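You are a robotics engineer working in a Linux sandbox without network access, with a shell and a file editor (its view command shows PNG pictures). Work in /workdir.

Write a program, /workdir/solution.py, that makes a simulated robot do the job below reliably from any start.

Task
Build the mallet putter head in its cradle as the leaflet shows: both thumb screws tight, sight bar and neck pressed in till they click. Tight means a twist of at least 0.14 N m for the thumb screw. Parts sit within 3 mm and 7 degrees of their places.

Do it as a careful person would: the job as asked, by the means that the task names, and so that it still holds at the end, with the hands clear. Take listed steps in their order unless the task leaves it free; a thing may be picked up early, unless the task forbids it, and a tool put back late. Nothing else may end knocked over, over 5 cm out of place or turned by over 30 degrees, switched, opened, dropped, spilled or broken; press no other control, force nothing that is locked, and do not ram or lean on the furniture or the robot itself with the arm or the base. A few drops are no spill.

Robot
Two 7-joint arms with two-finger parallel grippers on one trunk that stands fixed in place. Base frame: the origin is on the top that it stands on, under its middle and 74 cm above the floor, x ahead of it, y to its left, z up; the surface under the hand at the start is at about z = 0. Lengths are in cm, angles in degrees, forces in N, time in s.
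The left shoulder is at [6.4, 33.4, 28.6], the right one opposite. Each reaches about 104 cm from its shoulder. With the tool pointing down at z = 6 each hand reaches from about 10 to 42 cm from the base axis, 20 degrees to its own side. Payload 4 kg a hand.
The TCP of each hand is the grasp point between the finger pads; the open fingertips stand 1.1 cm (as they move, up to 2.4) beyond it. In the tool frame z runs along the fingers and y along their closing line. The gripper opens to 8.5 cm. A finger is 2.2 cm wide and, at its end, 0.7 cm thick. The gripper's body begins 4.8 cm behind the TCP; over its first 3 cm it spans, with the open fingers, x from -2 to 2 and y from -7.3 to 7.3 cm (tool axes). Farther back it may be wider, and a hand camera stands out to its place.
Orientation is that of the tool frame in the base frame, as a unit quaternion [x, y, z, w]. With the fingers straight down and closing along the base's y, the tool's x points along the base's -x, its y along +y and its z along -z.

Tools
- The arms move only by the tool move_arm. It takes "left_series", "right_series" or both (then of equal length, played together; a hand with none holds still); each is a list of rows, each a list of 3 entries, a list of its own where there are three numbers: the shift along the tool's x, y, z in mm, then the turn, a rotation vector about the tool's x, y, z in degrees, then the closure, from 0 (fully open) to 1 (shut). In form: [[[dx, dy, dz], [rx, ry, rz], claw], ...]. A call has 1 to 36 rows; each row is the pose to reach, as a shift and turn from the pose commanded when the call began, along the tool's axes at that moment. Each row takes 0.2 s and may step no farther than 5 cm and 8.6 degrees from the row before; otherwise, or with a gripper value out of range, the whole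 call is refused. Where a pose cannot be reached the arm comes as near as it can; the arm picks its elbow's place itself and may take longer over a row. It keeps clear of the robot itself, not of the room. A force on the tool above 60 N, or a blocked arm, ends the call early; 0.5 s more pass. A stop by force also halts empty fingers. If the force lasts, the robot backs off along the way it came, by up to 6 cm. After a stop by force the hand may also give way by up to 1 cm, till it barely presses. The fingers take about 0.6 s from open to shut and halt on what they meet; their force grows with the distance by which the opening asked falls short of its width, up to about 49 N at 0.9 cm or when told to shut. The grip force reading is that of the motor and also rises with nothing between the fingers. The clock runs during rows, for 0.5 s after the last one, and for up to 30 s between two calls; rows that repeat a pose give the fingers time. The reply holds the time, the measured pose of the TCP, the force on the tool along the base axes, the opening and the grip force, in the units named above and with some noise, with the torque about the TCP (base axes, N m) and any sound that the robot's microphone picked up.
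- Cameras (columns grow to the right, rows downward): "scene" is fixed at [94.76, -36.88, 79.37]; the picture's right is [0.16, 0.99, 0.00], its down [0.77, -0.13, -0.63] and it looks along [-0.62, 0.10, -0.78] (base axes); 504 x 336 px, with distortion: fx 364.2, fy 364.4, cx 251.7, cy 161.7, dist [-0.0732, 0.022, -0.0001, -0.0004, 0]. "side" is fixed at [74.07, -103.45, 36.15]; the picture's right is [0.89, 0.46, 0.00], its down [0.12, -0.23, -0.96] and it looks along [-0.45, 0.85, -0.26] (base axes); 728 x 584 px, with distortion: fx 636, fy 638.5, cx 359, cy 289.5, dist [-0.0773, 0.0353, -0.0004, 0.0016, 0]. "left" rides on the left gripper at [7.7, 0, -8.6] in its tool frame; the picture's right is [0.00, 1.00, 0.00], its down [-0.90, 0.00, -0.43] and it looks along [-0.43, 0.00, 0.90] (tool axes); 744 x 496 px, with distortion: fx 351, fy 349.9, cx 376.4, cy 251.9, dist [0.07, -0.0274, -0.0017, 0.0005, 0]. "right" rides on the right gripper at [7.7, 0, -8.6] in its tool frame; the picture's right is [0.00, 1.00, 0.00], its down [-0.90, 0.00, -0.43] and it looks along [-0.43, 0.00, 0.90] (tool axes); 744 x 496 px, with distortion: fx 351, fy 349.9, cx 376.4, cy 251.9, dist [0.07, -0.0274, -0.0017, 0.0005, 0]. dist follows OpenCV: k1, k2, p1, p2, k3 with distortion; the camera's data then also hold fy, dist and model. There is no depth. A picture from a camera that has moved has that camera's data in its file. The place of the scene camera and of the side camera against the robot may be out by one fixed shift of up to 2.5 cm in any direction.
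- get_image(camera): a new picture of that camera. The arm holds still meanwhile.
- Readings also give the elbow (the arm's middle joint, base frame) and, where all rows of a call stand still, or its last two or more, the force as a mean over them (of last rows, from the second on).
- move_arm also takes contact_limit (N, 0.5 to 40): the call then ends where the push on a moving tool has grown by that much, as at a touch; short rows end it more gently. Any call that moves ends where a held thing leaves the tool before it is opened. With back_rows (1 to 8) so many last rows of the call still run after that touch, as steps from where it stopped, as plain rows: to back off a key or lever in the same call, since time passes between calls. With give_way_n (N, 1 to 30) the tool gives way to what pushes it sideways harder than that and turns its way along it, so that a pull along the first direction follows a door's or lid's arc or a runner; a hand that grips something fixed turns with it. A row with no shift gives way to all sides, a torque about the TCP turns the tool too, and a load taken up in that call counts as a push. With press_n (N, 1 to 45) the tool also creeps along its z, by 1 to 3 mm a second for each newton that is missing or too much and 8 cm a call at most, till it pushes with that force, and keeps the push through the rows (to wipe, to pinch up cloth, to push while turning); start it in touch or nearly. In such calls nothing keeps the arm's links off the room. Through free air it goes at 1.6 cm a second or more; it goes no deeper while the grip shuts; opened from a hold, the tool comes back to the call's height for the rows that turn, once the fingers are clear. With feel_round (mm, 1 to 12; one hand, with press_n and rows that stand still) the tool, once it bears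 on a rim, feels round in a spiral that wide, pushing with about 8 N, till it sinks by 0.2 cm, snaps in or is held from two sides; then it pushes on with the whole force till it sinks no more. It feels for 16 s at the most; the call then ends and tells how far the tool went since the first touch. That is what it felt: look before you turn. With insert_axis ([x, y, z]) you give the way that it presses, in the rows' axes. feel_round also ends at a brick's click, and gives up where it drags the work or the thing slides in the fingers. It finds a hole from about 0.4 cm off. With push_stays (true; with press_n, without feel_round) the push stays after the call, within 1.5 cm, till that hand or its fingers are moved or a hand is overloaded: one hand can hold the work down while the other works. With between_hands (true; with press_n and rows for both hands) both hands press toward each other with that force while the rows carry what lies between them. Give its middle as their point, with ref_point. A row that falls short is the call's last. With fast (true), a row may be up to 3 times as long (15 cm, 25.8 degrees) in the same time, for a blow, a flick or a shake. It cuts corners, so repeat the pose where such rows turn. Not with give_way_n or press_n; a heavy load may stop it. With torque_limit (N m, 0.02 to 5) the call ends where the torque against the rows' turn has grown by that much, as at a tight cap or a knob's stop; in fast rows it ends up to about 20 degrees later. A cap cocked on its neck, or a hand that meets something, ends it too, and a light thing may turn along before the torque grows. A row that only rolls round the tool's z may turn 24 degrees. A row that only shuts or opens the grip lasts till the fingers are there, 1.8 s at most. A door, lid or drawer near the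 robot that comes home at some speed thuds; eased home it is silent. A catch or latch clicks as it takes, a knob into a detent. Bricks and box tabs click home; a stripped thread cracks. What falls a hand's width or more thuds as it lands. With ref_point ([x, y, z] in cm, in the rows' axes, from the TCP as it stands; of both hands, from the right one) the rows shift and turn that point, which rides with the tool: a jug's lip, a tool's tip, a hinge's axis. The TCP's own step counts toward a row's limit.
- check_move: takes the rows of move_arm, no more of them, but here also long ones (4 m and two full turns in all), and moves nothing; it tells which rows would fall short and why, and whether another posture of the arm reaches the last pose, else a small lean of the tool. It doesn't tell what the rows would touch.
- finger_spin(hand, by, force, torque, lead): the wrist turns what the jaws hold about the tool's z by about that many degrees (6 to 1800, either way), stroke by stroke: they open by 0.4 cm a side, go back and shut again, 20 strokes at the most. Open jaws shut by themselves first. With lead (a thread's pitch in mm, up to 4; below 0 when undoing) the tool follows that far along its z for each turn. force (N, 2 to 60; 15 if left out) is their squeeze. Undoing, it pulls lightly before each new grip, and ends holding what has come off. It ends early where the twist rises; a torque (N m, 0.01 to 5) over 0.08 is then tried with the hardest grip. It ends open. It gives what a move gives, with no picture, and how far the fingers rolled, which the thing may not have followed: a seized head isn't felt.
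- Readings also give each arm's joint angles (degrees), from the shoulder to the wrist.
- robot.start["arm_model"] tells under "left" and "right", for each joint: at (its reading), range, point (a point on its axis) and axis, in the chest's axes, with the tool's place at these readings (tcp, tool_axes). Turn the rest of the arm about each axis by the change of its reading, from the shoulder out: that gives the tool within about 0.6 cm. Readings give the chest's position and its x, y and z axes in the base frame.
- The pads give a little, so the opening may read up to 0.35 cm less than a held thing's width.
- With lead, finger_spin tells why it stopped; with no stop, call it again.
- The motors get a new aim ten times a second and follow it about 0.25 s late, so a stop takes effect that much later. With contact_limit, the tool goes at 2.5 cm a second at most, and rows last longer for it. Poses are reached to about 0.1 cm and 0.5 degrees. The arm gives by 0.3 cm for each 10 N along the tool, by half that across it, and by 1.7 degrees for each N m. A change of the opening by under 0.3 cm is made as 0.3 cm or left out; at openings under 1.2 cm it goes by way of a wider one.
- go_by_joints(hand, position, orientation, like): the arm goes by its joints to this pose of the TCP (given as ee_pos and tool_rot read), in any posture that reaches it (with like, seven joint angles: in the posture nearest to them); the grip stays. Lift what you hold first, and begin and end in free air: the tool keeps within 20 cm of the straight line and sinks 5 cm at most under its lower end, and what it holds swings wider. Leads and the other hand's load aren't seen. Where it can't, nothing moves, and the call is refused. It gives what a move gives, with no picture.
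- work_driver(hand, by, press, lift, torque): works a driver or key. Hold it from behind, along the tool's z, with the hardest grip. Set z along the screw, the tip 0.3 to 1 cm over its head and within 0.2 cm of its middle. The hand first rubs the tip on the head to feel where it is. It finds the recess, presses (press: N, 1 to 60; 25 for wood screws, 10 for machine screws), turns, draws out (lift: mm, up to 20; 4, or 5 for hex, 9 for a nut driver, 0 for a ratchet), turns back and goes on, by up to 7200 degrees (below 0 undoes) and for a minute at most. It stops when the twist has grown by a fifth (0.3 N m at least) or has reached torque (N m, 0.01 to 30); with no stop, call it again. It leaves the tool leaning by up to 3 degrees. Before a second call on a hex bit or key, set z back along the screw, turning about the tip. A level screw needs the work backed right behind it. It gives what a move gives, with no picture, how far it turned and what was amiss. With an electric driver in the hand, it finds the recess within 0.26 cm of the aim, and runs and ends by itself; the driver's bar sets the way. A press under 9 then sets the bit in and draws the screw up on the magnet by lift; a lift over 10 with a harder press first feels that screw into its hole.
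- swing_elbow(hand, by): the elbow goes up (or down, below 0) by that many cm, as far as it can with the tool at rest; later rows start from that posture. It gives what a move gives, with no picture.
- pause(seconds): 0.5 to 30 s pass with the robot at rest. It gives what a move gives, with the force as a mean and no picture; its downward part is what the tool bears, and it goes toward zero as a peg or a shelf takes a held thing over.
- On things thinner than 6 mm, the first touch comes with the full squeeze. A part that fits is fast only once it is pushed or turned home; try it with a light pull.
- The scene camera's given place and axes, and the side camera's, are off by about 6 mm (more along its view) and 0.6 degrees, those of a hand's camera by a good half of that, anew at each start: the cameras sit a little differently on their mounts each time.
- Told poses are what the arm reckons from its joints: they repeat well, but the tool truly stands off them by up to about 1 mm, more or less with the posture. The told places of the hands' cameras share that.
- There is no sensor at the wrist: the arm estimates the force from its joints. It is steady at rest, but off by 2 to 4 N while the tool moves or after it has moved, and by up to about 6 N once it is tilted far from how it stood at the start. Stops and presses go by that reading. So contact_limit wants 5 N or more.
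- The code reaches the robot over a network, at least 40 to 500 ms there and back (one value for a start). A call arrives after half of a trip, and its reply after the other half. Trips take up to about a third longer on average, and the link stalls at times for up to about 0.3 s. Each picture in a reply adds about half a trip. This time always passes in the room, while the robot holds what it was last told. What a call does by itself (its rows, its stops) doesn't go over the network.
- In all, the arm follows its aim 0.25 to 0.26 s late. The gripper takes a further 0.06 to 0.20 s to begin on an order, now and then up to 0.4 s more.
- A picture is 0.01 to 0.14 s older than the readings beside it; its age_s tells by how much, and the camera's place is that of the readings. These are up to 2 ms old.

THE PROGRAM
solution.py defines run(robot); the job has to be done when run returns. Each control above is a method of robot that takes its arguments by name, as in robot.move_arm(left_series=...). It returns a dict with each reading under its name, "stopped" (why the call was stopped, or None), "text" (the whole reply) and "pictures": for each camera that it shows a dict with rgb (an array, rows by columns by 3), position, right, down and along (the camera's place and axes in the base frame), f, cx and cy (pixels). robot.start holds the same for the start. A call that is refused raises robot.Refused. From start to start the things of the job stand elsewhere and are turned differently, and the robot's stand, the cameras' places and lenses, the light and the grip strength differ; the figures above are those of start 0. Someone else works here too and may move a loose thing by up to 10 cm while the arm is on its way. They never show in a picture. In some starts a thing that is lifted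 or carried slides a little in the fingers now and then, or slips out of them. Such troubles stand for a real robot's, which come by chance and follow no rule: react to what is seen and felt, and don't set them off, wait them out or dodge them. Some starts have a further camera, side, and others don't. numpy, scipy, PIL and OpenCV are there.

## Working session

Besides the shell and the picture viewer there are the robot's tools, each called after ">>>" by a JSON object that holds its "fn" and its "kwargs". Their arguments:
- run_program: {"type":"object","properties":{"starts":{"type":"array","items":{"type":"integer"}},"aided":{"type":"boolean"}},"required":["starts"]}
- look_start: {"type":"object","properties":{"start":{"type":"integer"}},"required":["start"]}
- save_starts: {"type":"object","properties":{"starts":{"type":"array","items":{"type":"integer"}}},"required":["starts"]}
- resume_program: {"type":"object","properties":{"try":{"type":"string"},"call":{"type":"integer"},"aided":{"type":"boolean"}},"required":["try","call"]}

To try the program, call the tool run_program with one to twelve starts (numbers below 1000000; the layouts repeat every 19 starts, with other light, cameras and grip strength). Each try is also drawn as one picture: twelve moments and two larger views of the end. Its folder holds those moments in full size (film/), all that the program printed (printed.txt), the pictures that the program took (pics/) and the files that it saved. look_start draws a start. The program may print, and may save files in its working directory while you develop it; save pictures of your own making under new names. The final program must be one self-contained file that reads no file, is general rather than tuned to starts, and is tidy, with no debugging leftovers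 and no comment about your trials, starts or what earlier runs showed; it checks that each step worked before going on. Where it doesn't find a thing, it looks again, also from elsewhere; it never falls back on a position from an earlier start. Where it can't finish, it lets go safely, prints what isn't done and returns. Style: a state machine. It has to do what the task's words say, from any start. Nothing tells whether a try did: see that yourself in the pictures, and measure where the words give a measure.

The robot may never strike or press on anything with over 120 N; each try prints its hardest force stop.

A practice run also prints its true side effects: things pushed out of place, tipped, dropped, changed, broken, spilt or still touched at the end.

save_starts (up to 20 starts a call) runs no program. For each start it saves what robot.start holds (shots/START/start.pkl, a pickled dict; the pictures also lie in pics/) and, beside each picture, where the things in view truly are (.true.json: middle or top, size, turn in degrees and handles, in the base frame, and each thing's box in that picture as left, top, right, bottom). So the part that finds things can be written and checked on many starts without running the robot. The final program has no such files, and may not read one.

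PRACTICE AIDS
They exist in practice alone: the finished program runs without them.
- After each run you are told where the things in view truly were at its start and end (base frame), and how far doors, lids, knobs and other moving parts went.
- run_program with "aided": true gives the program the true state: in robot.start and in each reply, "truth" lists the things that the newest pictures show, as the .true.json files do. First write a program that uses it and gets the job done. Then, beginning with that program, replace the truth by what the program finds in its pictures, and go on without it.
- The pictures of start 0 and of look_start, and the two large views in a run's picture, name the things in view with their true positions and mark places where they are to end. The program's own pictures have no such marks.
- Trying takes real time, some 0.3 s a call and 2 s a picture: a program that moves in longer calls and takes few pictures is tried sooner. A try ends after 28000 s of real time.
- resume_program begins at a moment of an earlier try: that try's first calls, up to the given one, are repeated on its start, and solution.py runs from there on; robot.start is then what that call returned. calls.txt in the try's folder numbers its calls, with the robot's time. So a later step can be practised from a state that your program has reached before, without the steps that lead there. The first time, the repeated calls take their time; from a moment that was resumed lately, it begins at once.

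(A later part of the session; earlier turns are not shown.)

```bash
cd /workdir; awk '/Done: mallet body/{f=1} f{print} /Done: face insert/{exit}' runs/020_start89/trace.txt | grep -v "fit anchor" | grep -v "^    [a-eg-oq-z].*s[0-9]* *\(LOOSE\)\?$" | grep -v "^CHOOSE\|^LOCATE\|swing_elbow" | cut -c1-150
```

```text
>> Done: mallet body into the cradle
   #173 pic
    face insert [35.01 -29.52 0.19|y-93.8 t0.0] 0.90/0.93 s17 
PLAN t=289
    right w0.5 seat=True cost 2.0 n1 pick [29.  7.  4. -0.  0. 79.] place [30. 49.  5.  0.  0. 41.] [25.82 -10.04 1.17|y-89.7 t0.0]
APPROACH t=289
   #179 pic
PICK t=295
   #180 move_arm {'contact_limit': 15} z6.32 F [0.3, -0.9, 0.4] o 2.52  
   #181 move_arm {'contact_limit': 10} z4.19 F [1.0, 0.8, 1.6] o 2.52  
   #186 pic
   fit fit face insert 0.92 (-0.00 +0.00 +0.00|+0.2 -0.4 -0.3)
DRAW_OUT t=304
   #188 pic
   fit <genexpr> parts block 0.88 (-0.03 -0.04 -0.00|-0.0 -0.0 -0.1)
   fit <genexpr> parts block 0.25 (-0.06 +0.26 +0.18|+0.3 +0.7 -0.2)
CARRY t=307
   STRESS DROP face insert [32.30 -19.02 9.19|y88.4 t179.8]
LOST t=313
>> face insert into its slot: the face insert slipped out of the fingers
SEARCH t=315
   #197 pic
   #200 pic
   #205 pic
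    face insert [32.24 -19.91 0.80|y80.7 t0.0] 0.37/0.67 s18 
PLAN t=329
    right w0.5 seat=True cost 1.9 n1 pick [29. 27.  5. -0. -0. 54.] place [30. 49.  5.  0.  0. 41.] [25.82 -10.04 1.17|y-89.7 t0.0]
APPROACH t=329
   #211 pic
>> face insert into its slot: the face insert does not lie as it did
   #217 pic
    face insert [32.17 -19.73 0.80|y88.4 t0.0] 0.69/0.93 s18 
PLAN t=346
    right w0.5 seat=True cost 1.9 n1 pick [  29.   27.    5.    0.   -0. -119.] place [30. 49.  5.  0.  0. 41.] [25.82 -10.04 1.17|y-89.7 t0.0]
APPROACH t=346
   #223 pic
PICK t=352
   #224 move_arm {'contact_limit': 15} z6.87 F [2.2, 0.8, 1.9] o 2.44  
   #225 move_arm {'contact_limit': 10} z4.78 F [0.2, -1.2, 2.0] o 2.44  
   #230 pic
   fit fit face insert 0.75 (+0.05 -0.01 -0.00|+0.2 -0.1 -0.6)
CARRY t=364
ALIGN t=371
   #237 pic
   follow n74 firm 11.0 slid 17.6 (-0.04 +0.00 -0.03|-0.3 -7.7 +0.2)
    place z 5.15
LOWER t=371
   #238 move_arm {'contact_limit': 10} z7.79 F [-0.9, 1.1, 0.4] o 0.44  
   #242 move_arm {'contact_limit': 8} z6.70 F [0.1, -0.9, 1.5] o 0.44 STOP stopped in row 8 (right hand): the force on the tool changed by as much as 
ALIGN t=381
   #244 pic
   follow n74 firm 18.4 slid 18.5 (+0.00 +0.00 +0.00|+0.0 +0.0 +0.0)
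    place z 5.15
LOWER t=381
   #245 move_arm {'contact_limit': 10} z7.78 F [1.6, -0.5, 2.0] o 0.44  
   #249 move_arm {'contact_limit': 8} z6.66 F [1.2, -1.4, 0.6] o 0.44 STOP stopped in row 8 (right hand): the force on the tool changed by as much as 
   #250 move_arm {'press_n': 12, 'feel_round': 3} z6.57 F [-1.1, -0.1, 1.8] o 0.44 STOP the right tool went since the first touch: [0.16, -0.11, -0.1]
ALIGN t=398
   #252 pic
   follow n74 firm 18.6 slid 18.7 (+0.00 +0.00 +0.00|+0.0 +0.0 +0.0)
    place z 5.10
LOWER t=398
   #253 move_arm {'contact_limit': 10} z7.65 F [-0.9, -2.0, 0.4] o 0.44  
   #257 move_arm {'contact_limit': 8} z6.66 F [-1.4, -0.6, 1.1] o 0.44 STOP stopped in row 9 (right hand): the force on the tool changed by as much as
   #258 move_arm {'press_n': 12, 'feel_round': 3} z6.54 F [-1.2, 0.3, -0.1] o 0.48 STOP the right tool went since the first touch: [0.12, 0.09, -0.12]
>> face insert into its slot: the face insert does not go down to its place
PUT_BACK t=416
CARRY t=416
ALIGN t=423
   #265 pic
   follow n74 firm 17.9 slid 18.5 (+0.00 +0.00 +0.00|+0.0 +0.0 +0.0)
    place z 4.75
LOWER t=423
   #266 move_arm {'contact_limit': 10} z5.16 F [0.5, -1.6, 1.2] o 0.44  
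   #270 move_arm {'contact_limit': 8} z5.13 F [0.5, -1.2, 0.3] o 0.44 STOP stopped in row 3 (right hand): the force on the tool changed by as much as 
RELEASE t=430
INSPECT t=433
   #277 pic
    parts block [30.72 -34.26 -0.01|y-93.7 t0.0] 0.88/0.92 s15 
    putter neck [40.20 -13.06 0.69|y68.7 t90.0] 0.59/0.88 s19 
    face insert [32.70 -21.24 0.00|y67.6 t0.0] 0.56/0.75 s11 
   #280 pic
>> face insert into its slot: the face insert is not where it was seen
    face insert [32.70 -21.24 0.00|y67.6 t0.0] 0.56/0.75 s18 
    missing ['face insert']
SEARCH t=447
   #283 pic
    missing ['face insert']
SEARCH t=451
   #286 pic
   #293 pic
    face insert [32.20 -19.91 0.80|y74.3 t0.0] 0.67/0.86 s18 
PLAN t=469
    left w0.5 seat=True cost 1.7 n1 pick [ 59. -64.   5.  -0.   0. -42.] place [ 47. -65.   5.  -0.  -0. -25.] [25.89 -9.98 1.17|y89.9 t0.0]
APPROACH t=469
   #299 pic
>> face insert into its slot: the face insert does not lie as it did
   #304 pic
    face insert [32.10 -21.46 0.00|y89.2 t0.0] 0.62/0.82 s17 
PLAN t=485
    left w0.5 seat=True cost 1.7 n1 pick [ 60. -64.   4.  -0.   0. -26.] place [ 47. -65.   5.  -0.  -0. -25.] [25.89 -9.98 1.17|y89.9 t0.0]
APPROACH t=485
   #312 pic
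PICK t=497
   #313 move_arm {'contact_limit': 15} z6.04 F [-0.2, 0.8, 0.6] o 2.48  
   #314 move_arm {'contact_limit': 10} z3.97 F [0.5, 0.1, -0.7] o 2.48  
   #319 pic
   fit fit face insert 0.05 (+0.00 +0.00 +0.00|+0.0 -0.0 +0.1)
CARRY t=508
ALIGN t=510
   #324 pic
   follow n74 firm 11.4 slid 11.7 (+0.00 +0.00 -0.00|+0.0 +0.0 +0.0)
    place z 5.11
LOWER t=510
   #325 move_arm {'contact_limit': 10} z7.73 F [-0.2, 0.5, 0.2] o 0.44  
   #329 move_arm {'contact_limit': 8} z6.30 F [0.5, -0.4, 2.1] o 0.44 STOP stopped in row 11 (left hand): the force on the tool changed by as much as 
ALIGN t=521
   #331 pic
   follow n74 firm 11.5 slid 11.6 (+0.00 +0.00 -0.00|+0.0 +0.0 +0.0)
    place z 5.07
LOWER t=521
   #332 move_arm {'contact_limit': 10} z7.63 F [1.5, 1.4, 1.5] o 0.44  
   #336 move_arm {'contact_limit': 8} z6.29 F [0.2, -0.1, 0.1] o 0.44 STOP stopped in row 11 (left hand): the force on the tool changed by as much as 
   #337 move_arm {'press_n': 12, 'feel_round': 3} z6.15 F [-1.1, -0.1, 9.6] o 0.44  the left tool went since the first touch: [-0.03, -0.03, -0.16]
ALIGN t=548
   #339 pic
   follow n74 firm 11.6 slid 13.5 (-0.06 +0.00 +0.10|-0.4 +22.4 +0.3)
    place z 4.98
LOWER t=548
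   #340 move_arm {'contact_limit': 10} z7.53 F [0.2, -0.2, -0.1] o 0.44  
   #344 move_arm {'contact_limit': 8} z5.25 F [0.7, -0.5, 1.1] o 0.44 STOP stopped in row 14 (left hand): the force on the tool changed by as much as 
RELEASE t=557
CHECK t=560
   #349 pic
   seat face insert 0.79/0.36 (+0.00 -0.06 +0.00|-0.2 +0.0 +1.6)
   bears 0.78
>> Done: face insert into its slot
```

```bash
cd /workdir; ls; wc -l src/*.py; cat build.sh; ls runs | tail -30
```

```text
build.sh
dev
pics
runs
shots
solution.py
src
start0
tmp
    19 src/00_head.py
   220 src/10_geometry.py
    71 src/15_hand.py
   212 src/20_models.py
   294 src/30_view.py
   454 src/40_find.py
   217 src/50_arm.py
    63 src/55_scene.py
   331 src/60_plan.py
   101 src/65_rig.py
   527 src/70_job.py
  2509 total
#!/bin/bash
# ./build.sh            final program; ./build.sh dev [extra files]  with logging hook
cd /workdir
if [ "$1" = dev ]; then shift; cat src/*.py "$@" dev/hook.py > solution.py; else cat src/*.py > solution.py; fi
python3 -m py_compile solution.py && wc -l solution.py; rm -rf __pycache__
013_start50
014_start58
014_start60
014_start61
014_start62
014_start63
014_start64
014_start65
014_start67
014_start68
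014_start70
014_start71
014_start72
015_start68
016_start68
017_start68
018_start65
019_start65
020_start76
020_start78
020_start81
020_start83
020_start84
020_start85
020_start87
020_start88
020_start89
020_start92
020_start93
020_start94
```

```bash
cd /workdir; cat src/70_job.py
```

```text
# ------------------------------------------------------------------------------------------------
# The job
# ------------------------------------------------------------------------------------------------

TIGHT = 0.2
MOST_TRIES = 20


class Step:
    """A step of the leaflet.  place: the part's seat on its base.  rim: the height, on the base,
    from which the part is guided.  For a part that has to be fastened, proud: how far above its
    seat it stands before that; spot: where on it the fingertips go; yaws: how they may be turned."""

    def __init__(self, name, kind, base, place, rim, proud=0.0, spot=None, yaws=range(0, 360, 30)):
        self.name, self.kind, self.base, self.place, self.rim = name, kind, base, place, rim
        self.proud, self.spot, self.yaws = proud, spot, yaws
        self.tries, self.fast = 0, not proud


def leaflet_steps():
    sides = ("left", "right")
    return ([Step("mallet body into the cradle", BODY, CRADLE, (0, 0, 0.8), 1.6),
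             Step("face insert into its slot", INSERT, BODY, (0, -4.67, 0.4), 2.6)]
            + [Step(f"{kind.name} into the {side} {row} pocket", kind, BODY, (*place, 0.4), 1.8)
               for kind, row, places in ((BRASS, "front", FRONT_POCKETS), (RED, "rear", REAR_POCKETS))
               for side, place in zip(sides, places)]
            + [Step("crown plate on to the body", CROWN, BODY, (0, 0, 1.8), 2.6)]
            + [Step(f"{side} thumb screw in and tight", SCREW, BODY, (*place, 1.5), 2.6, 0.3, (0, 0, 1.25))
               for side, place in zip(sides, SCREW_HOLES)]
            + [Step("sight bar pressed in", BAR, CROWN, (0, 0.4, 0), 0.8, 0.4, (0, 0, 1.0)),
               Step("neck pressed in", NECK, BODY, (*SOCKET, 0.8), 2.6, 0.2, (0, 0.6, 5.25), (90, 270))])


class Job:
    """The state machine.  Each state is a method that gives the next state, or None at the end.

    survey - inspect - choose - locate - plan - approach - pick - carry - align - lower - release
    - check, and for screws, sight bar and neck on to fasten - tighten or press - check.  A part
    that needs a new grip, or is in the way, goes from release back to choose.  search, lost,
    put_back, recover and give_up deal with what goes wrong.
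    """

    def __init__(self, robot):
        self.scene, self.steps = Scene(), leaflet_steps()
        self.rig = Rig(robot, self.scene)
        self.arm = self.part = self.transfer = self.hold = self.target = None
        self.views, self.sights, self.banned = [], [], []
        self.aside, self.misses = False, 0

    def run(self):
        state = self.survey
        while state:
            state = self.advance(state)

    def advance(self, state):
        try:
            return state()
        except (ArithmeticError, LookupError, TypeError, ValueError, cv2.error) as fault:
            if state in (self.survey, self.finish, self.give_up):
                raise
            return self.setback(f"no result from {state.__name__} ({fault!r})", self.recover)

    # -- helpers ---------------------------------------------------------------------------------

    @property
    def step(self):
        return self.steps[0]

    @property
    def cradle(self):
        return self.scene.first(CRADLE)

    def seat(self, proud=0.0):
        return self.scene.first(self.step.base).pose @ shift(*self.step.place) @ shift(z=proud)

    def rim(self):
        return self.scene.first(self.step.base).pose[2, 3] + self.step.rim

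    def take_in(self, views, point):
        """Brings the scene round a point up to date."""
        known = len(self.scene.loose())
        review_things(self.scene, views, point)
        find_things(self.scene, views[-1:])
        if len(self.scene.loose()) < known:
            self.plan_search(point)

    def plan_search(self, point):
        """Lists the sights in which to seek a part: round that point, then all over the table."""
        spots = [apply(self.cradle.pose, (x, y, 0)) for x in (0, 22, -22, 42, -42) for y in (3, -20)]
        spots.sort(key=lambda spot: np.linalg.norm(spot - point))
        self.sights = ([(point, WIDE + 3), (point, WIDE)] + [(spot, FAR) for spot in spots]
                       + [(spot, WIDE) for spot in spots])

    def anchor(self, view):
        """Measures the cradle and then what is in it, as this hand sees them from here."""
        group = [thing for thing in self.scene.things if thing.seated]
        others = [thing for thing in self.scene.around(self.cradle, 0.0) if not thing.seated]
        reaches = reaches_for(0.3, view.scale(self.cradle.centre))
        fit_edges(group, [view], (0.3, 0.3, 0.15, 0.05, 0.05, 1.0), reaches, others)
        group.remove(self.cradle)
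        if group:
            fit_edges(group, [view], (0.05, 0.05, 0.002, 0.01, 0.01, 0.4), reaches[-3:], others + [self.cradle])

    def in_seat(self, view):
        """The step's part as the picture shows it in its seat, or None."""
        kind, proud = self.step.kind, self.step.proud
        search = Search(self.scene, kind, [view], self.part)
        part = max((search.measure(self.seat(height), (0.06, 0.06, 0.03 + proud / 4, 0.5, 0.5, 1), 0.2)
                    for height in {0.0, proud}), key=lambda reading: reading.edges)
        others = [thing for thing in self.scene.around(part, 0.5) if thing is not self.part]
        return part if view.bears_out(part, others) > 0.65 or min(part.edges, part.colour) > 0.5 else None

    def draft(self, part, aside, ignore=()):
        """The first transfer on the part's way to its seat or out of the way, or None."""
        planner = Planner(self.scene, self.rig.arms, part, self.banned, ignore)
        transfers = planner.plan() if aside else planner.plan(self.seat(self.step.proud), self.rim())
        return next(iter(transfers), None)

    def holding(self):
        width = self.transfer.grip.width
        return max(width - 0.5, 0.1) < self.arm.opening < width + 0.3

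    def back_off(self):
        hover = hover_of(self.arm.tool)
        self.arm.move(line(self.arm.tool, hover, 1.5))
        self.arm.settle(hover, 0.5)

    def free_hand(self):
        """Sets down what the hand holds right where it is, opens the jaws and draws them back."""
        arm, part = self.arm, self.part
        if part and part.held:
            arm.move(line(arm.tool, raised(arm.tool, -arm.tool[2, 3]), 0.5), contact_limit=8)
            part.pose, part.held, part.scale = arm.tool @ self.hold.pose, False, 0.0
        if arm and not arm.parked:
            arm.set_opening(max(arm.asked, arm.opening + LEAST_SLACK))
            self.back_off()

    def setback(self, why, state):
        """Counts a failed try, and goes on with that state unless there have been too many."""
        print(f"{self.step.name}: {why}")
        self.step.tries += 1
        return state if self.step.tries < MOST_TRIES else self.give_up

    # -- finding the parts -----------------------------------------------------------------------

    def survey(self):
        """Looks over the table with both hands, and calibrates their cameras."""
        rig = self.rig
        for arm in rig.arms:
            arm.open_views.append(arm.view(arm.robot.start["pictures"][arm.side], rig.other(arm)))
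        views = [arm.open_views[0] for arm in rig.arms]
        for arm in rig.arms:
            rig.rise(arm)
        for azimuth in (25, 45, 0):
            for arm, inward in zip(rig.arms, (-1, 1)):
                pose = arm.chain.from_polar((31, inward * azimuth, SURVEY_HEIGHT, 0, 0, 0))
                rig.travel(arm, pose, floor=SURVEY_HEIGHT - 3)
                views.append(rig.look(arm))
            find_things(self.scene, views)
            if self.cradle:
                self.cradle.seated = True
                for arm in rig.arms:
                    rig.choose_parking(arm)
                self.plan_search(self.cradle.centre)
                return self.inspect
        print("The cradle is nowhere to be seen.")
        return self.give_up

    def inspect(self):
        """Has a close look at the cradle, for loose parts in it and round it."""
        view = self.rig.look_at(self.cradle.centre, WIDE)
        if view:
            self.anchor(view)
            self.take_in([view], self.cradle.centre)
        return self.choose

    def choose(self):
        """Takes the next part that the leaflet asks for, or first what lies on it or in its seat."""
        if not self.steps:
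            return self.finish
        if self.sights and any(kind.pinches for kind in self.scene.missing()):
            return self.search
        parts = [thing for thing in self.scene.loose() if thing.kind is self.step.kind]
        if not parts:
            self.step.tries += MOST_TRIES // 3
            self.plan_search(self.cradle.centre)
            return self.setback(f"no {self.step.kind.name} is to be seen", self.search)
        part = max(parts, key=lambda thing: (thing is self.part, thing.score))
        ghosts = [(Thing(part.kind, self.seat(lift)), 0.35) for lift in (0.2, 1.5, 3.0)]
        ghosts += [(Thing(part.kind, raised(part.pose, 1.0)), -0.2)]
        self.part = next((thing for thing in self.scene.loose() if thing is not part
                          and any(thing.overlaps(*ghost) for ghost in ghosts)), part)
        self.aside = self.part is not part
        return self.locate

    def search(self):
        """Takes one more look for missing parts."""
        point, distance = self.sights.pop(0)
        view = self.rig.look_at(point, distance)
        if view:
            review_things(self.scene, [view], point)
            find_things(self.scene, [view])
        return self.choose

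    def locate(self):
        """Has a close look at the part and at what lies round it, and a second one if in doubt."""
        part, self.views = self.part, []
        draft = self.draft(part, self.aside)
        for _ in range(2):
            point = part.centre
            view = self.rig.look_at(point, WIDE if part.kind in CARRIERS else NEAR,
                                    draft and draft.arm, draft and draft.pick)
            if view is None:
                return self.setback(f"no place from which to see the {part.kind.name}", self.inspect)
            self.views.append(view)
            part.scale = 0.0
            self.take_in(self.views, point)
            if part not in self.scene.things:
                return self.setback(f"the {part.kind.name} is not where it was seen", self.choose)
            if part.score > CLEAR and part.usual and part.spread is not LOOSE:
                break
        return self.plan

    # -- moving a part ---------------------------------------------------------------------------

    def plan(self):
        """Finds a grip and a way for the part; if other parts allow none, one of them goes first."""
        part = self.part
        self.transfer = self.draft(part, self.aside)
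        if self.transfer:
            return self.approach
        near = self.scene.around(part, 6.0) + self.scene.around(Thing(self.step.kind, self.seat()), 6.0)
        near = [thing for thing in self.scene.loose() if thing in near and thing is not part]
        near.sort(key=lambda thing: np.linalg.norm(thing.centre - part.centre))
        if near and self.draft(part, self.aside, near):
            for thing in [thing for thing in near if self.draft(part, self.aside, [thing])] + near:
                if self.draft(thing, True):
                    self.part, self.aside = thing, True
                    return self.setback(f"the {thing.kind.name} is in the way", self.locate)
        hemmed_in = self.scene.margin == NARROW_MARGIN and not self.scene.in_block(part)
        self.banned, self.scene.margin = [], NARROW_MARGIN
        self.step.tries += 1
        return self.setback(f"no grip found for the {part.kind.name}", self.drag if hemmed_in else self.locate)

    def drag(self):
        """Rests the tips of the shut jaws on a part that they cannot get round, and draws it clear."""
        pull = way_out(self.scene, self.part)
        hovers = shift(z=2.5) @ touches(self.scene, self.part, pull)
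        choice = self.rig.send([(strain + lean_of(hover) / 20, arm, hover) for arm in self.rig.arms
                                for hover, strain in zip(hovers, arm.chain.strain(hovers)) if np.isfinite(strain)], 0.0)
        if choice:
            arm = self.arm = choice[1]
            arm.settle(choice[2], 0.1)
            if arm.move(line(arm.tool, raised(arm.tool, -3.1), 0.25), contact_limit=7):
                start = raised(arm.tool, -0.3)
                arm.move([start, start] + line(start, pull @ start, 0.5), contact_limit=25)
                self.part.pose = shift(*(arm.tool - start)[:2, 3]) @ self.part.pose
            self.back_off()
            self.rig.eyes = []
        return self.locate

    def approach(self):
        """Goes to just over the part, and measures it once more from there."""
        transfer, part, rig = self.transfer, self.part, self.rig
        arm = self.arm = transfer.arm
        self.banned.append((arm, transfer.pick))
        rig.park(rig.other(arm))
        arm.set_opening(transfer.grip.width + LEAST_SLACK)
        if not (rig.travel(arm, hover_of(transfer.pick)) and arm.can_reach([transfer.pick])):
            return self.setback(f"the hand cannot get to the {part.kind.name} like this", self.plan)
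        arm.set_opening(rig.widest_opening(transfer.pick, transfer.grip.width))
        views = [rig.look(arm)] + self.views * (part.spread is LOOSE)
        if views[0].share_shown(part) < 0.6:
            return self.pick
        fresh = Search(self.scene, part.kind, views, part).measure(part.pose, part.spread, 0.3)
        distance, angle = part.kind.mismatch(fresh.pose, part.pose)
        if fresh.score < LIKELY or distance > 0.5 or angle > 12:
            return self.setback(f"the {part.kind.name} does not lie as it did", self.locate)
        transfer.pick = part.kind.alike(fresh.pose, part.pose) @ inverse(part.pose) @ transfer.pick
        part.adopt(fresh)
        return self.pick

    def pick(self):
        """Lowers the open jaws round the part, shuts them and lifts it."""
        transfer, arm, part = self.transfer, self.arm, self.part
        near = between(transfer.pick, hover_of(transfer.pick), 0.35)
        if not arm.move(line(arm.tool, near, 1.0), contact_limit=15):
            arm.move(line(near, transfer.pick, 0.4), contact_limit=10)
        if difference(arm.tool, transfer.pick)[0] > 0.25:
            self.back_off()
            return self.setback("the fingers met something on their way down", self.locate)
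        arm.settle(transfer.pick, 0.03)
        opening = arm.asked
        arm.set_opening(0.0)
        if not self.holding():
            why = f"the jaws shut to {arm.opening:.2f} cm, which is not the {part.kind.name}"
            arm.set_opening(opening)
            self.back_off()
            return self.setback(why, self.locate)
        self.hold = Hold(part.kind, inverse(transfer.grip.pose), self.rig.look(arm), self.scene.around(part, 0.0))
        part.held, self.misses = True, 0
        self.rig.sounds.clear()
        if self.scene.in_block(part):
            return self.draw_out
        arm.move(line(arm.tool, lift_of(self.scene, arm.tool, transfer.grip.width), 0.75))
        return self.carry

    def draw_out(self):
        """Sets a part upright in its hole, so that it does not jam, draws it out, and looks whether
        the parts block has stayed behind."""
        arm, block = self.arm, self.scene.first(BLOCK)
        pivot = arm.tool @ self.hold.pose @ shift(z=0.6)
        upright = swung(pivot, 2, UP) @ inverse(pivot) @ arm.tool
        arm.settle(upright, 0.05)
        arm.move(line(upright, raised(upright, 3.0), 0.4))
        self.part.pose = arm.tool @ self.hold.pose
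        view = self.rig.look(arm)
        reaches = reaches_for(0.5, view.scale(self.part.centre))
        stayed, came = (fit_edges([Thing(BLOCK, pose)], [view], spread, reaches, [self.part]).mean()
                        for pose, spread in ((block.pose, FIRM), (raised(block.pose, 2.5), LOOSE)))
        if stayed > min(came, CLEAR):
            return self.carry
        self.free_hand()
        return self.setback(f"the {self.part.kind.name} sticks in the parts block", self.locate)

    def carry(self):
        """Takes the part to just over its goal."""
        transfer, arm = self.transfer, self.arm
        arrived = (self.holding() and self.rig.travel(arm, transfer.above_goal(), transfer.balls(), [self.part])
                   and arm.can_reach([transfer.place]))
        if not self.holding():
            return self.lost
        if not arrived:
            self.banned.append((arm, transfer.place))
            return self.setback(f"no way with the {self.part.kind.name} like this", self.put_back)
        return self.align

    def put_back(self):
        """Makes the place where the part was taken its goal."""
        if self.transfer.back:
            return self.release
        self.transfer.turn_back()
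        return self.lower if difference(self.arm.tool, self.transfer.place)[0] < 4 else self.carry

    def align(self):
        """Measures, in one picture, how the part sits in the fingers and where it is to go."""
        transfer, part = self.transfer, self.part
        view = self.rig.look(self.arm)
        self.hold.follow(view, self.misses > 0)
        part.pose = view.tool @ self.hold.pose
        if transfer.to_seat:
            self.anchor(view)
            transfer.goal = part.kind.alike(self.seat(self.step.proud), transfer.goal)
            transfer.rim = self.rim()
        if part.kind.round:
            transfer.goal = part.kind.alike(transfer.goal, part.pose)
        place = transfer.goal @ inverse(self.hold.pose)
        transfer.place = raised(place, drop_for(place, transfer.grip.width)[0])
        return self.lower

    def lower(self):
        """Lowers the part to its goal.  If it lands on the rim, it is measured anew, and from then
        on the hand also feels round for the way in."""
        transfer, arm = self.transfer, self.arm
        depth = transfer.depth()
        above = raised(transfer.place, depth + 0.4)
        slack = np.clip(depth - 0.4, 0.25, 0.45) if transfer.to_seat else 0.5

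        def short():
            return arm.tool[2, 3] - transfer.place[2, 3]

        if not arm.move(line(arm.tool, above, 0.8), contact_limit=10):
            arm.settle(above)
            if self.holding():
                arm.move(line(above, raised(transfer.place, -0.05), 0.2), contact_limit=8)
        if self.holding() and self.misses and depth > 0.3 and slack < short() < depth + 0.3:
            arm.move([arm.tool] * 3, press_n=12, feel_round=3, insert_axis=(-arm.tool[2, :3]).tolist())
        if not self.holding():
            return self.lost
        if short() < slack:
            return self.release
        self.misses += 1
        if self.misses > 2 and transfer.back:
            return self.release
        arm.move(line(arm.tool, transfer.above_goal(), 1.0))
        if not self.holding():
            return self.lost
        if self.misses < 3:
            return self.align
        self.misses = 0
        return self.setback(f"the {self.part.kind.name} does not go down to its place", self.put_back)

    def release(self):
        """Lets go of the part and draws the hand back."""
        transfer, arm, part = self.transfer, self.arm, self.part
        part.pose, part.spread, part.held = arm.tool @ self.hold.pose, FIRM, False
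        arm.set_opening(self.rig.widest_opening(arm.tool, transfer.grip.width))
        self.back_off()
        part.pose, part.scale = transfer.goal, 0.0
        if transfer.back:
            return self.inspect
        self.banned, self.rig.eyes = [], []
        self.step.tries += not transfer.to_seat
        if self.step.tries >= MOST_TRIES:
            return self.give_up
        return self.check if transfer.to_seat else self.choose

    def lost(self):
        """The part has left the fingers; it may have fallen into its seat, or lies near the hand."""
        part = self.part
        part.pose, part.held = self.arm.tool @ self.hold.pose, False
        self.scene.things.remove(part)
        self.back_off()
        self.banned, self.rig.eyes = [], []
        self.plan_search(part.centre * (1, 1, 0))
        over_seat = self.transfer.to_seat and np.linalg.norm((part.pose - self.seat())[:2, 3]) < 4
        return self.setback(f"the {part.kind.name} slipped out of the fingers",
                            self.check if over_seat else self.choose)

    def recover(self):
        """Begins the step anew with an empty hand, from a look at the part's seat."""
        self.free_hand()
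        return self.check

    # -- finishing a step ------------------------------------------------------------------------

    def check(self):
        """Looks whether the part sits in its seat, if need be from two sides."""
        step, scene, views, reading = self.step, self.scene, [], None
        point = (self.cradle.centre + self.seat()[:3, 3]) / 2
        while reading is None and len(views) < 2:
            views.append(self.rig.look_at(point, WIDE - 2, self.arm))
            if views[-1] is None:
                return self.setback("no place from which to see the cradle", self.check)
            self.anchor(views[-1])
            reading = self.in_seat(views[-1])
        if self.part in scene.things:
            scene.things.remove(self.part)
        if reading is None:
            step.fast = not step.proud
            self.take_in(views, point)
            self.plan_search(point)
            return self.setback(f"the {step.kind.name} is not in its seat", self.choose)
        part = self.part = reading
        seat = self.seat(0.0 if step.fast else step.proud)
        part.pose = flat(*part.pose[:2, 3], seat[2, 3], yaw_of(part.pose)) if part.kind in CARRIERS else seat
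        part.seated = True
        scene.things.append(part)
        if not step.fast:
            return self.fasten
        print("Done:", self.steps.pop(0).name)
        self.part, self.banned, self.rig.eyes, scene.margin = None, [], [], WIDE_MARGIN
        return self.choose

    def fasten(self):
        """Brings a hand upright over the part: open to turn a screw, shut to press anything else."""
        step, screw = self.step, self.step.kind is SCREW
        width = SCREW.pinches[0].width * screw
        grips = [shift(*step.spot) @ turn(z=yaw) @ DOWN @ shift(z=-tip_reach(width)) for yaw in step.yaws]
        hovers = np.array([raised(self.seat() @ grip, 4.0) for grip in grips])
        choices = [(strain + abs(arm.chain.to_polar(hover)[5]) / 90, arm, hover) for arm in self.rig.arms
                   for hover, strain in zip(hovers, arm.chain.strain(hovers)) if np.isfinite(strain)]
        choice = self.rig.send(choices, 1.7 * width)
        if choice is None:
            return self.setback(f"no way to the {step.kind.name}", self.check)
        self.arm, grip = choice[1], inverse(self.seat()) @ raised(choice[2], -4.0)
        self.anchor(self.rig.look(self.arm))
        self.target = self.seat() @ grip
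        return self.tighten if screw else self.press

    def tighten(self):
        """Turns the screw down with the fingers till it takes the twist."""
        step, arm = self.step, self.arm
        start = raised(self.target, step.proud)
        arm.move(line(arm.tool, start, 0.8), contact_limit=10)
        if difference(arm.tool, start)[0] < 0.25:
            arm.settle(start)
            for _ in range(3):
                reply = arm.call("finger_spin", hand=arm.side, by=1800, force=20, torque=TIGHT, lead=1)
                if reply["stopped"]:
                    step.fast = "torque asked" in reply["stopped"]
                    break
        self.back_off()
        return self.check if step.fast else self.setback("the screw is not tight yet", self.check)

    def press(self):
        """Feels for the top of the part, and presses it down till it clicks."""
        step, arm = self.step, self.arm

        def proud():
            return arm.tool[2, 3] - self.target[2, 3]

        def clicked():
            return any("snap" in sound or "click" in sound for sound in self.rig.sounds)

        above = raised(self.target, step.proud + 0.6)
        if not arm.move(line(arm.tool, above, 1.0), contact_limit=10):
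            arm.settle(above)
            arm.move(line(above, self.target, 0.2), contact_limit=8)
        if proud() < step.proud + 0.25:
            arm.move([arm.tool] * 10, press_n=45)
            if not clicked():
                arm.move(line(arm.tool, raised(arm.tool, -0.45), 0.1))
            step.fast = proud() < (0.3 if clicked() else 0.3 * step.proud)
        self.back_off()
        return self.check if step.fast else self.setback("it has not clicked home", self.check)

    # -- the end ---------------------------------------------------------------------------------

    def finish(self):
        for arm in self.rig.arms:
            self.rig.park(arm)
        print("The putter head is built.")

    def give_up(self):
        """Sets down what the hand holds, takes both hands away and tells what is left to do."""
        self.free_hand()
        for arm in self.rig.arms:
            if arm.parking is not None:
                self.rig.park(arm)
        print("Not done: " + "; ".join(step.name for step in self.steps) + ".")


def run(robot):
    Job(robot).run()
```

```bash
cd /workdir; cat src/00_head.py src/10_geometry.py src/15_hand.py
```

```text
"""Builds the mallet putter head in its cradle.

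Lengths are in cm, angles in degrees, forces in N.  A pose is a 4 x 4 matrix.  The frames of the
cradle and of all parts have x along the putter's face, y towards its back and z up, with z = 0
at the underside.

Every thing is known as a solid model.  It is found in the pictures of the hand cameras by its
colours and then measured by its edges.  Grips and ways are planned against these models, and a
state machine works through the steps of the leaflet, checking each before it goes on.
"""
import functools
import itertools

import cv2
import numpy as np
from scipy.optimize import linprog
from scipy.sparse.csgraph import dijkstra
from scipy.spatial.transform import Rotation


# ------------------------------------------------------------------------------------------------
# Poses and solids
# ------------------------------------------------------------------------------------------------

UP = np.array([0.0, 0.0, 1.0])


def unit(v):
    v = np.asarray(v, float)
    return v / np.maximum(np.linalg.norm(v, axis=-1, keepdims=True), 1e-9)


def cross(a, b):
    return a[..., [1, 2, 0]] * b[..., [2, 0, 1]] - a[..., [2, 0, 1]] * b[..., [1, 2, 0]]


def pose_of(rotation, place):
    pose = np.eye(4)
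    pose[:3, :3], pose[:3, 3] = rotation, place
    return pose


def shift(x=0.0, y=0.0, z=0.0):
    return pose_of(np.eye(3), (x, y, z))


def turn(x=0.0, y=0.0, z=0.0):
    return pose_of(cv2.Rodrigues(np.radians([x, y, z]))[0], (0, 0, 0))


def inverse(pose):
    return pose_of(pose[:3, :3].T, -pose[:3, :3].T @ pose[:3, 3])


def apply(pose, points):
    return np.asarray(points, float) @ pose[:3, :3].T + pose[:3, 3]


def rotation_vector(rotation):
    skew = rotation[[2, 0, 1], [1, 2, 0]] - rotation[[1, 2, 0], [2, 0, 1]]
    sine, cosine = np.linalg.norm(skew) / 2, (np.trace(rotation) - 1) / 2
    if cosine < -0.99:
        return Rotation.from_matrix(rotation).as_rotvec(degrees=True)
    return np.degrees(np.arctan2(sine, cosine)) * skew / max(2 * sine, 1e-12)


def difference(a, b):
    """Distance and angle between two poses."""
    return (np.linalg.norm(a[:3, 3] - b[:3, 3]),
            np.linalg.norm(rotation_vector(a[:3, :3].T @ b[:3, :3])))


def between(a, b, share):
    rotation = a @ turn(*share * rotation_vector(a[:3, :3].T @ b[:3, :3]))
    return pose_of(rotation[:3, :3], a[:3, 3] + share * (b[:3, 3] - a[:3, 3]))


def mean_pose(poses):
    poses = np.array(poses)
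    return pose_of(Rotation.from_matrix(poses[:, :3, :3]).mean().as_matrix(), poses[:, :3, 3].mean(0))


def angle_between(a, b):
    return np.degrees(np.arccos(np.clip(unit(a) @ unit(b), -1, 1)))


def tilt_of(pose):
    return angle_between(pose[:3, 2], UP)


def yaw_of(pose):
    return np.degrees(np.arctan2(pose[1, 0], pose[0, 0]))


def flat(x, y, z, yaw):
    return shift(x, y, z) @ turn(z=yaw)


def swung(pose, axis, target):
    """The pose, turned the shortest way about its origin till that axis of it lies along target."""
    normal = cross(pose[:3, axis], unit(target))
    rotation = turn(*unit(normal) * angle_between(pose[:3, axis], target))
    return pose_of(rotation[:3, :3] @ pose[:3, :3], pose[:3, 3])


def lifted(points, heights):
    return np.concatenate([points, np.broadcast_to(heights, points.shape[:-1])[..., None]], -1)


def circle(radius, x=0.0, y=0.0, sides=28):
    angles = np.arange(sides) * 2 * np.pi / sides
    return radius * 1.003 * np.c_[np.cos(angles), np.sin(angles)] + (x, y)


def rectangle(x0, x1, y0, y1, radius=0.0):
    arc = np.radians([11, 34, 56, 79] if radius else [45])
    centres = ((x1 - radius, y1 - radius), (x0 + radius, y1 - radius),
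               (x0 + radius, y0 + radius), (x1 - radius, y0 + radius))
    return np.vstack([centre + 1.018 * radius * np.c_[np.cos(arc + k * np.pi / 2),
                                                      np.sin(arc + k * np.pi / 2)]
                      for k, centre in enumerate(np.array(centres))])


def dee(half, front, waist, back, power):
    """A straight front, straight sides up to the waist, and a superellipse for the back."""
    angles = np.linspace(0, np.pi, 27)
    x, y = np.cos(angles), np.sin(angles)
    radius = (np.abs(x) ** power + np.abs(y) ** power) ** (-1 / power)
    curve = np.c_[half * radius * x, waist + (back - waist) * radius * y]
    return np.vstack([[half, front], curve, [-half, front]])


class Prism:
    """A convex outline (anticlockwise), drawn out from low to high along the z of a frame."""

    def __init__(self, outline, low, high, frame=np.eye(4)):
        self.outline, self.low, self.high, self.frame = np.array(outline, float), low, high, frame
        sides = unit(np.roll(self.outline, -1, 0) - self.outline)
        self.outward = np.c_[sides[:, 1], -sides[:, 0], np.zeros(len(sides))]
        self.normals = np.vstack([self.outward, -UP, UP]) @ frame[:3, :3].T
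        self.offsets = (np.r_[(self.outward[:, :2] * self.outline).sum(1), -low, high]
                        + self.normals @ frame[:3, 3])
        self.corners = apply(frame, [(x, y, z) for z in (low, high) for x, y in self.outline])

    def distance(self, points, faces=slice(None)):
        """Signed, and never more than the true distance."""
        return (points @ self.normals[faces].T - self.offsets[faces]).max(-1)

    def span(self, points, rays):
        """Where rays from the points enter and leave."""
        rate = rays @ self.normals.T
        rate[np.abs(rate) < 1e-9] = 1e-9
        steps = (self.offsets - points @ self.normals.T) / rate
        return np.where(rate < 0, steps, -np.inf).max(1), np.where(rate > 0, steps, np.inf).min(1)

    def edge_samples(self, step):
        """Points on all edges, each with its tangent and the normals of the two faces there."""
        ends = np.vstack([self.outline, self.outline[:1]])
        run = np.r_[0, np.cumsum(np.linalg.norm(np.diff(ends, axis=0), axis=1))]
        count = max(int(run[-1] / step), 12)
        along = (np.arange(count) + 0.5) * run[-1] / count
        ring = np.c_[np.interp(along, run, ends[:, 0]), np.interp(along, run, ends[:, 1])]
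        outward = self.outward[np.searchsorted(run, along) - 1]
        rows = [np.c_[ring, np.full(count, z), cross(UP, outward), outward, np.tile(face, (count, 1))]
                for z, face in ((self.low, -UP), (self.high, UP))]
        count = max(int((self.high - self.low) / step), 2)
        for z in self.low + (np.arange(count) + 0.5) * (self.high - self.low) / count:
            rows.append(np.c_[self.outline, np.tile([z, 0, 0, 1], (len(self.outline), 1)),
                              self.outward, np.roll(self.outward, 1, 0)])
        samples = np.vstack(rows).reshape(-1, 4, 3) @ self.frame[:3, :3].T
        samples[:, 0] += self.frame[:3, 3]
        return samples


def box(x0, x1, y0, y1, z0, z1, radius=0.0, frame=np.eye(4)):
    return Prism(rectangle(x0, x1, y0, y1, radius), z0, z1, frame)


def rod(radius, z0, z1, x=0.0, y=0.0, frame=np.eye(4)):
    return Prism(circle(radius, x, y), z0, z1, frame)


class Solid:
    """Prisms put together, with others cut out of them from above; from z = 0, right through."""

    def __init__(self, add, cut=(), step=0.25):
        self.add, self.cut, self.step = list(add), list(cut), step
        self.corners = np.vstack([prism.corners for prism in self.add])
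        self.centre = (self.corners.min(0) + self.corners.max(0)) / 2
        self.radius = np.linalg.norm(self.corners - self.centre, axis=1).max()
        self._edges = None

    def distance(self, points):
        distance = np.min([prism.distance(points) for prism in self.add], axis=0)
        for prism in self.cut:
            distance = np.maximum(distance, -prism.distance(points, slice(-1 if prism.low else -2)))
        return distance

    def edges(self):
        """Samples of the edges that are left in the solid, and which of them are creases."""
        if self._edges is None:
            samples = np.vstack([prism.edge_samples(self.step) for prism in self.add + self.cut])
            point, tangent, first, second = samples.transpose(1, 0, 2)
            crease = (first * second).sum(1) < 0.8
            across = cross(tangent, first)
            inside = sum(self.distance(point + 0.01 * a * first + 0.01 * b * across) < 0
                         for a in (-1, 1) for b in (-1, 1))
            rim = unit(first + second) * 0.01
            skin = (self.distance(point + rim) > 0) & (self.distance(point - rim) < 0)
            keep = np.where(crease, inside % 2 == 1, skin)
            self._edges = samples[keep], crease[keep]
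        return self._edges

    def hit(self, points, rays):
        """How far rays go from the points till they are in the solid (inf if they miss it)."""
        adds = [prism.span(points, rays) for prism in self.add]
        cuts = [prism.span(points, rays) for prism in self.cut]
        steps = np.array([enter for enter, _ in adds] + [leave for _, leave in cuts])
        steps = np.clip(steps, 0, 1e6) + 0.02
        solid = np.any([(steps > enter) & (steps < leave) for enter, leave in adds], axis=0)
        for enter, leave in cuts:
            solid &= (steps < enter - 0.01) | (steps > leave)
        return np.where(solid, steps - 0.02, np.inf).min(0)

    def hides(self, points, eye):
        rays = eye - points
        lengths = np.linalg.norm(rays, axis=1)
        rays = rays / lengths[:, None]
        return self.hit(points + 0.05 * rays, rays) < lengths

    def visible_edges(self, eye):
        """Points and tangents of the creases and outlines that show from the eye."""
        samples, crease = self.edges()
        point, tangent, first, second = samples.transpose(1, 0, 2)
        outline = ((eye - point) * first).sum(1) * ((eye - point) * second).sum(1) < 0
        point, tangent = point[crease | outline], tangent[crease | outline]
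        seen = ~self.hides(point, eye)
        return point[seen], tangent[seen]



# ------------------------------------------------------------------------------------------------
# The hand, in the tool frame
# ------------------------------------------------------------------------------------------------

FULL_OPENING = 8.5
WRIST = 31.0
DOWN = turn(y=180)
MOUNT = pose_of(np.array([[0, -0.9021, -0.4315], [1, 0, 0], [0, -0.4315, 0.9021]]), (7.66, 0, -8.63))
HAND_BALLS = np.array([(0, 0, -8.8, 4.1), (0, 0, -12, 4.2), (0, 0, -16, 4.3), (0, 0, -20, 4.5),
                       (0, 0, -24, 4.5), (0, 0, -28, 4.8), (0, 0, -WRIST, 5.2),
                       (0, 2.6, -6.8, 2.2), (0, -2.6, -6.8, 2.2), (0, 0, -6.8, 2.2),
                       (-4.3, 0, -9.7, 2.3), (-4.3, 0, -11.4, 2.3), (8.2, 0, -10.2, 2.6),
                       (5.6, 3, -15.7, 2.6), (5.6, -3, -15.7, 2.6), (5.6, 0, -15.7, 2.6)])


def tip_reach(opening):
    """How far the fingertips stand beyond the TCP."""
    return np.sqrt(5.75 ** 2 - (opening / 2 - 0.55) ** 2) - 3.3


def lean_of(tools):
    """How far tools lean from straight down."""
    return np.degrees(np.arccos(np.clip(-tools[..., 2, 2], -1, 1)))


def finger_prisms(opening):
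    """Pad, its backing, knuckle, inner and outer link of both fingers."""
    y, z = opening / 2, tip_reach(opening)
    outlines = (([(y, z - 3.75), (y + 0.7, z - 3.75), (y + 0.7, z), (y, z)], 1.1),
                ([(y + 0.7, z - 3.8), (y + 1.4, z - 3.8), (y + 1.35, z - 0.65), (y + 0.7, z - 0.6)], 0.8),
                ([(y + 0.1, z - 5.4), (y + 3.2, z - 5.6), (y + 3.1, z - 4.4), (y + 1.4, z - 3.7),
                  (y + 0.1, z - 3.7)], 1.4),
                ([(0.6, -7.6), (1.6, -8.4), (y + 1.3, z - 4.9), (y + 0.1, z - 4.1)], 1.95),
                ([(0.4 * y + 3.4, z - 10.6), (0.4 * y + 5.4, z - 10.6), (y + 3.2, z - 5.0),
                  (y + 1.9, z - 5.0)], 1.4))
    return [Prism(outline, -half, half, turn(z=side) @ turn(y=90) @ turn(z=90))
            for side in (0, 180) for outline, half in outlines]


def open_pads():
    """The pads of the open hand as its camera sees them: rubber on a plate, with round corners."""
    y, z = FULL_OPENING / 2, tip_reach(FULL_OPENING)
    outline = np.vstack([[(1.1, 3.73 - z), (-1.1, 3.73 - z)], rectangle(-1.1, 1.1, -z, 3, 0.51)[8:]])
    return Solid([Prism(outline, y + inner, y + outer, turn(z=side) @ turn(x=-90))
                  for side in (0, 180) for inner, outer in ((0, 0.105), (0.125, 0.655))])


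PADS = open_pads()


@functools.lru_cache(maxsize=None)
def hand_balls(opening):
    """Balls (x, y, z, radius) that cover the hand; mere points near the fingertips."""
    y, z = opening / 2, tip_reach(opening)
    balls = [(x, y + out, z - back, 0) for x in np.linspace(-1.1, 1.1, 5)
             for out, back in ((0, 0), (0.7, 0), (0, 0.7), (0, 1.5), (0, 2.6), (0, 3.7))]
    balls += [(x, y + 0.7, z - back, 0) for x in (-1.1, 1.1) for back in (0.7, 1.5, 2.6)]
    balls += [(x, y + 1.35, z - back, 0) for x in (-0.75, 0, 0.75) for back in (0.65, 1.5, 2.6)]
    balls += [(x, y + out, z - 4.8, 1.0) for x in (-0.8, 0.8) for out in (1.0, 2.3)]
    balls += [(0, y + 2.2, z - 6.3, 1.5), (0, 0.6 * y + 3.5, z - 8.6, 1.7)]
    balls = np.array(balls)
    return np.vstack([HAND_BALLS, balls, balls * (1, -1, 1, 1)])


def carried(poses, balls):
    """The balls as they lie at each of the poses."""
    poses = np.asarray(poses).reshape(-1, 4, 4)
    centres = balls[:, :3] @ poses[:, :3, :3].transpose(0, 2, 1) + poses[:, None, :3, 3]
    return np.concatenate([centres, np.broadcast_to(balls[:, 3:], centres.shape[:2] + (1,))], -1)
```

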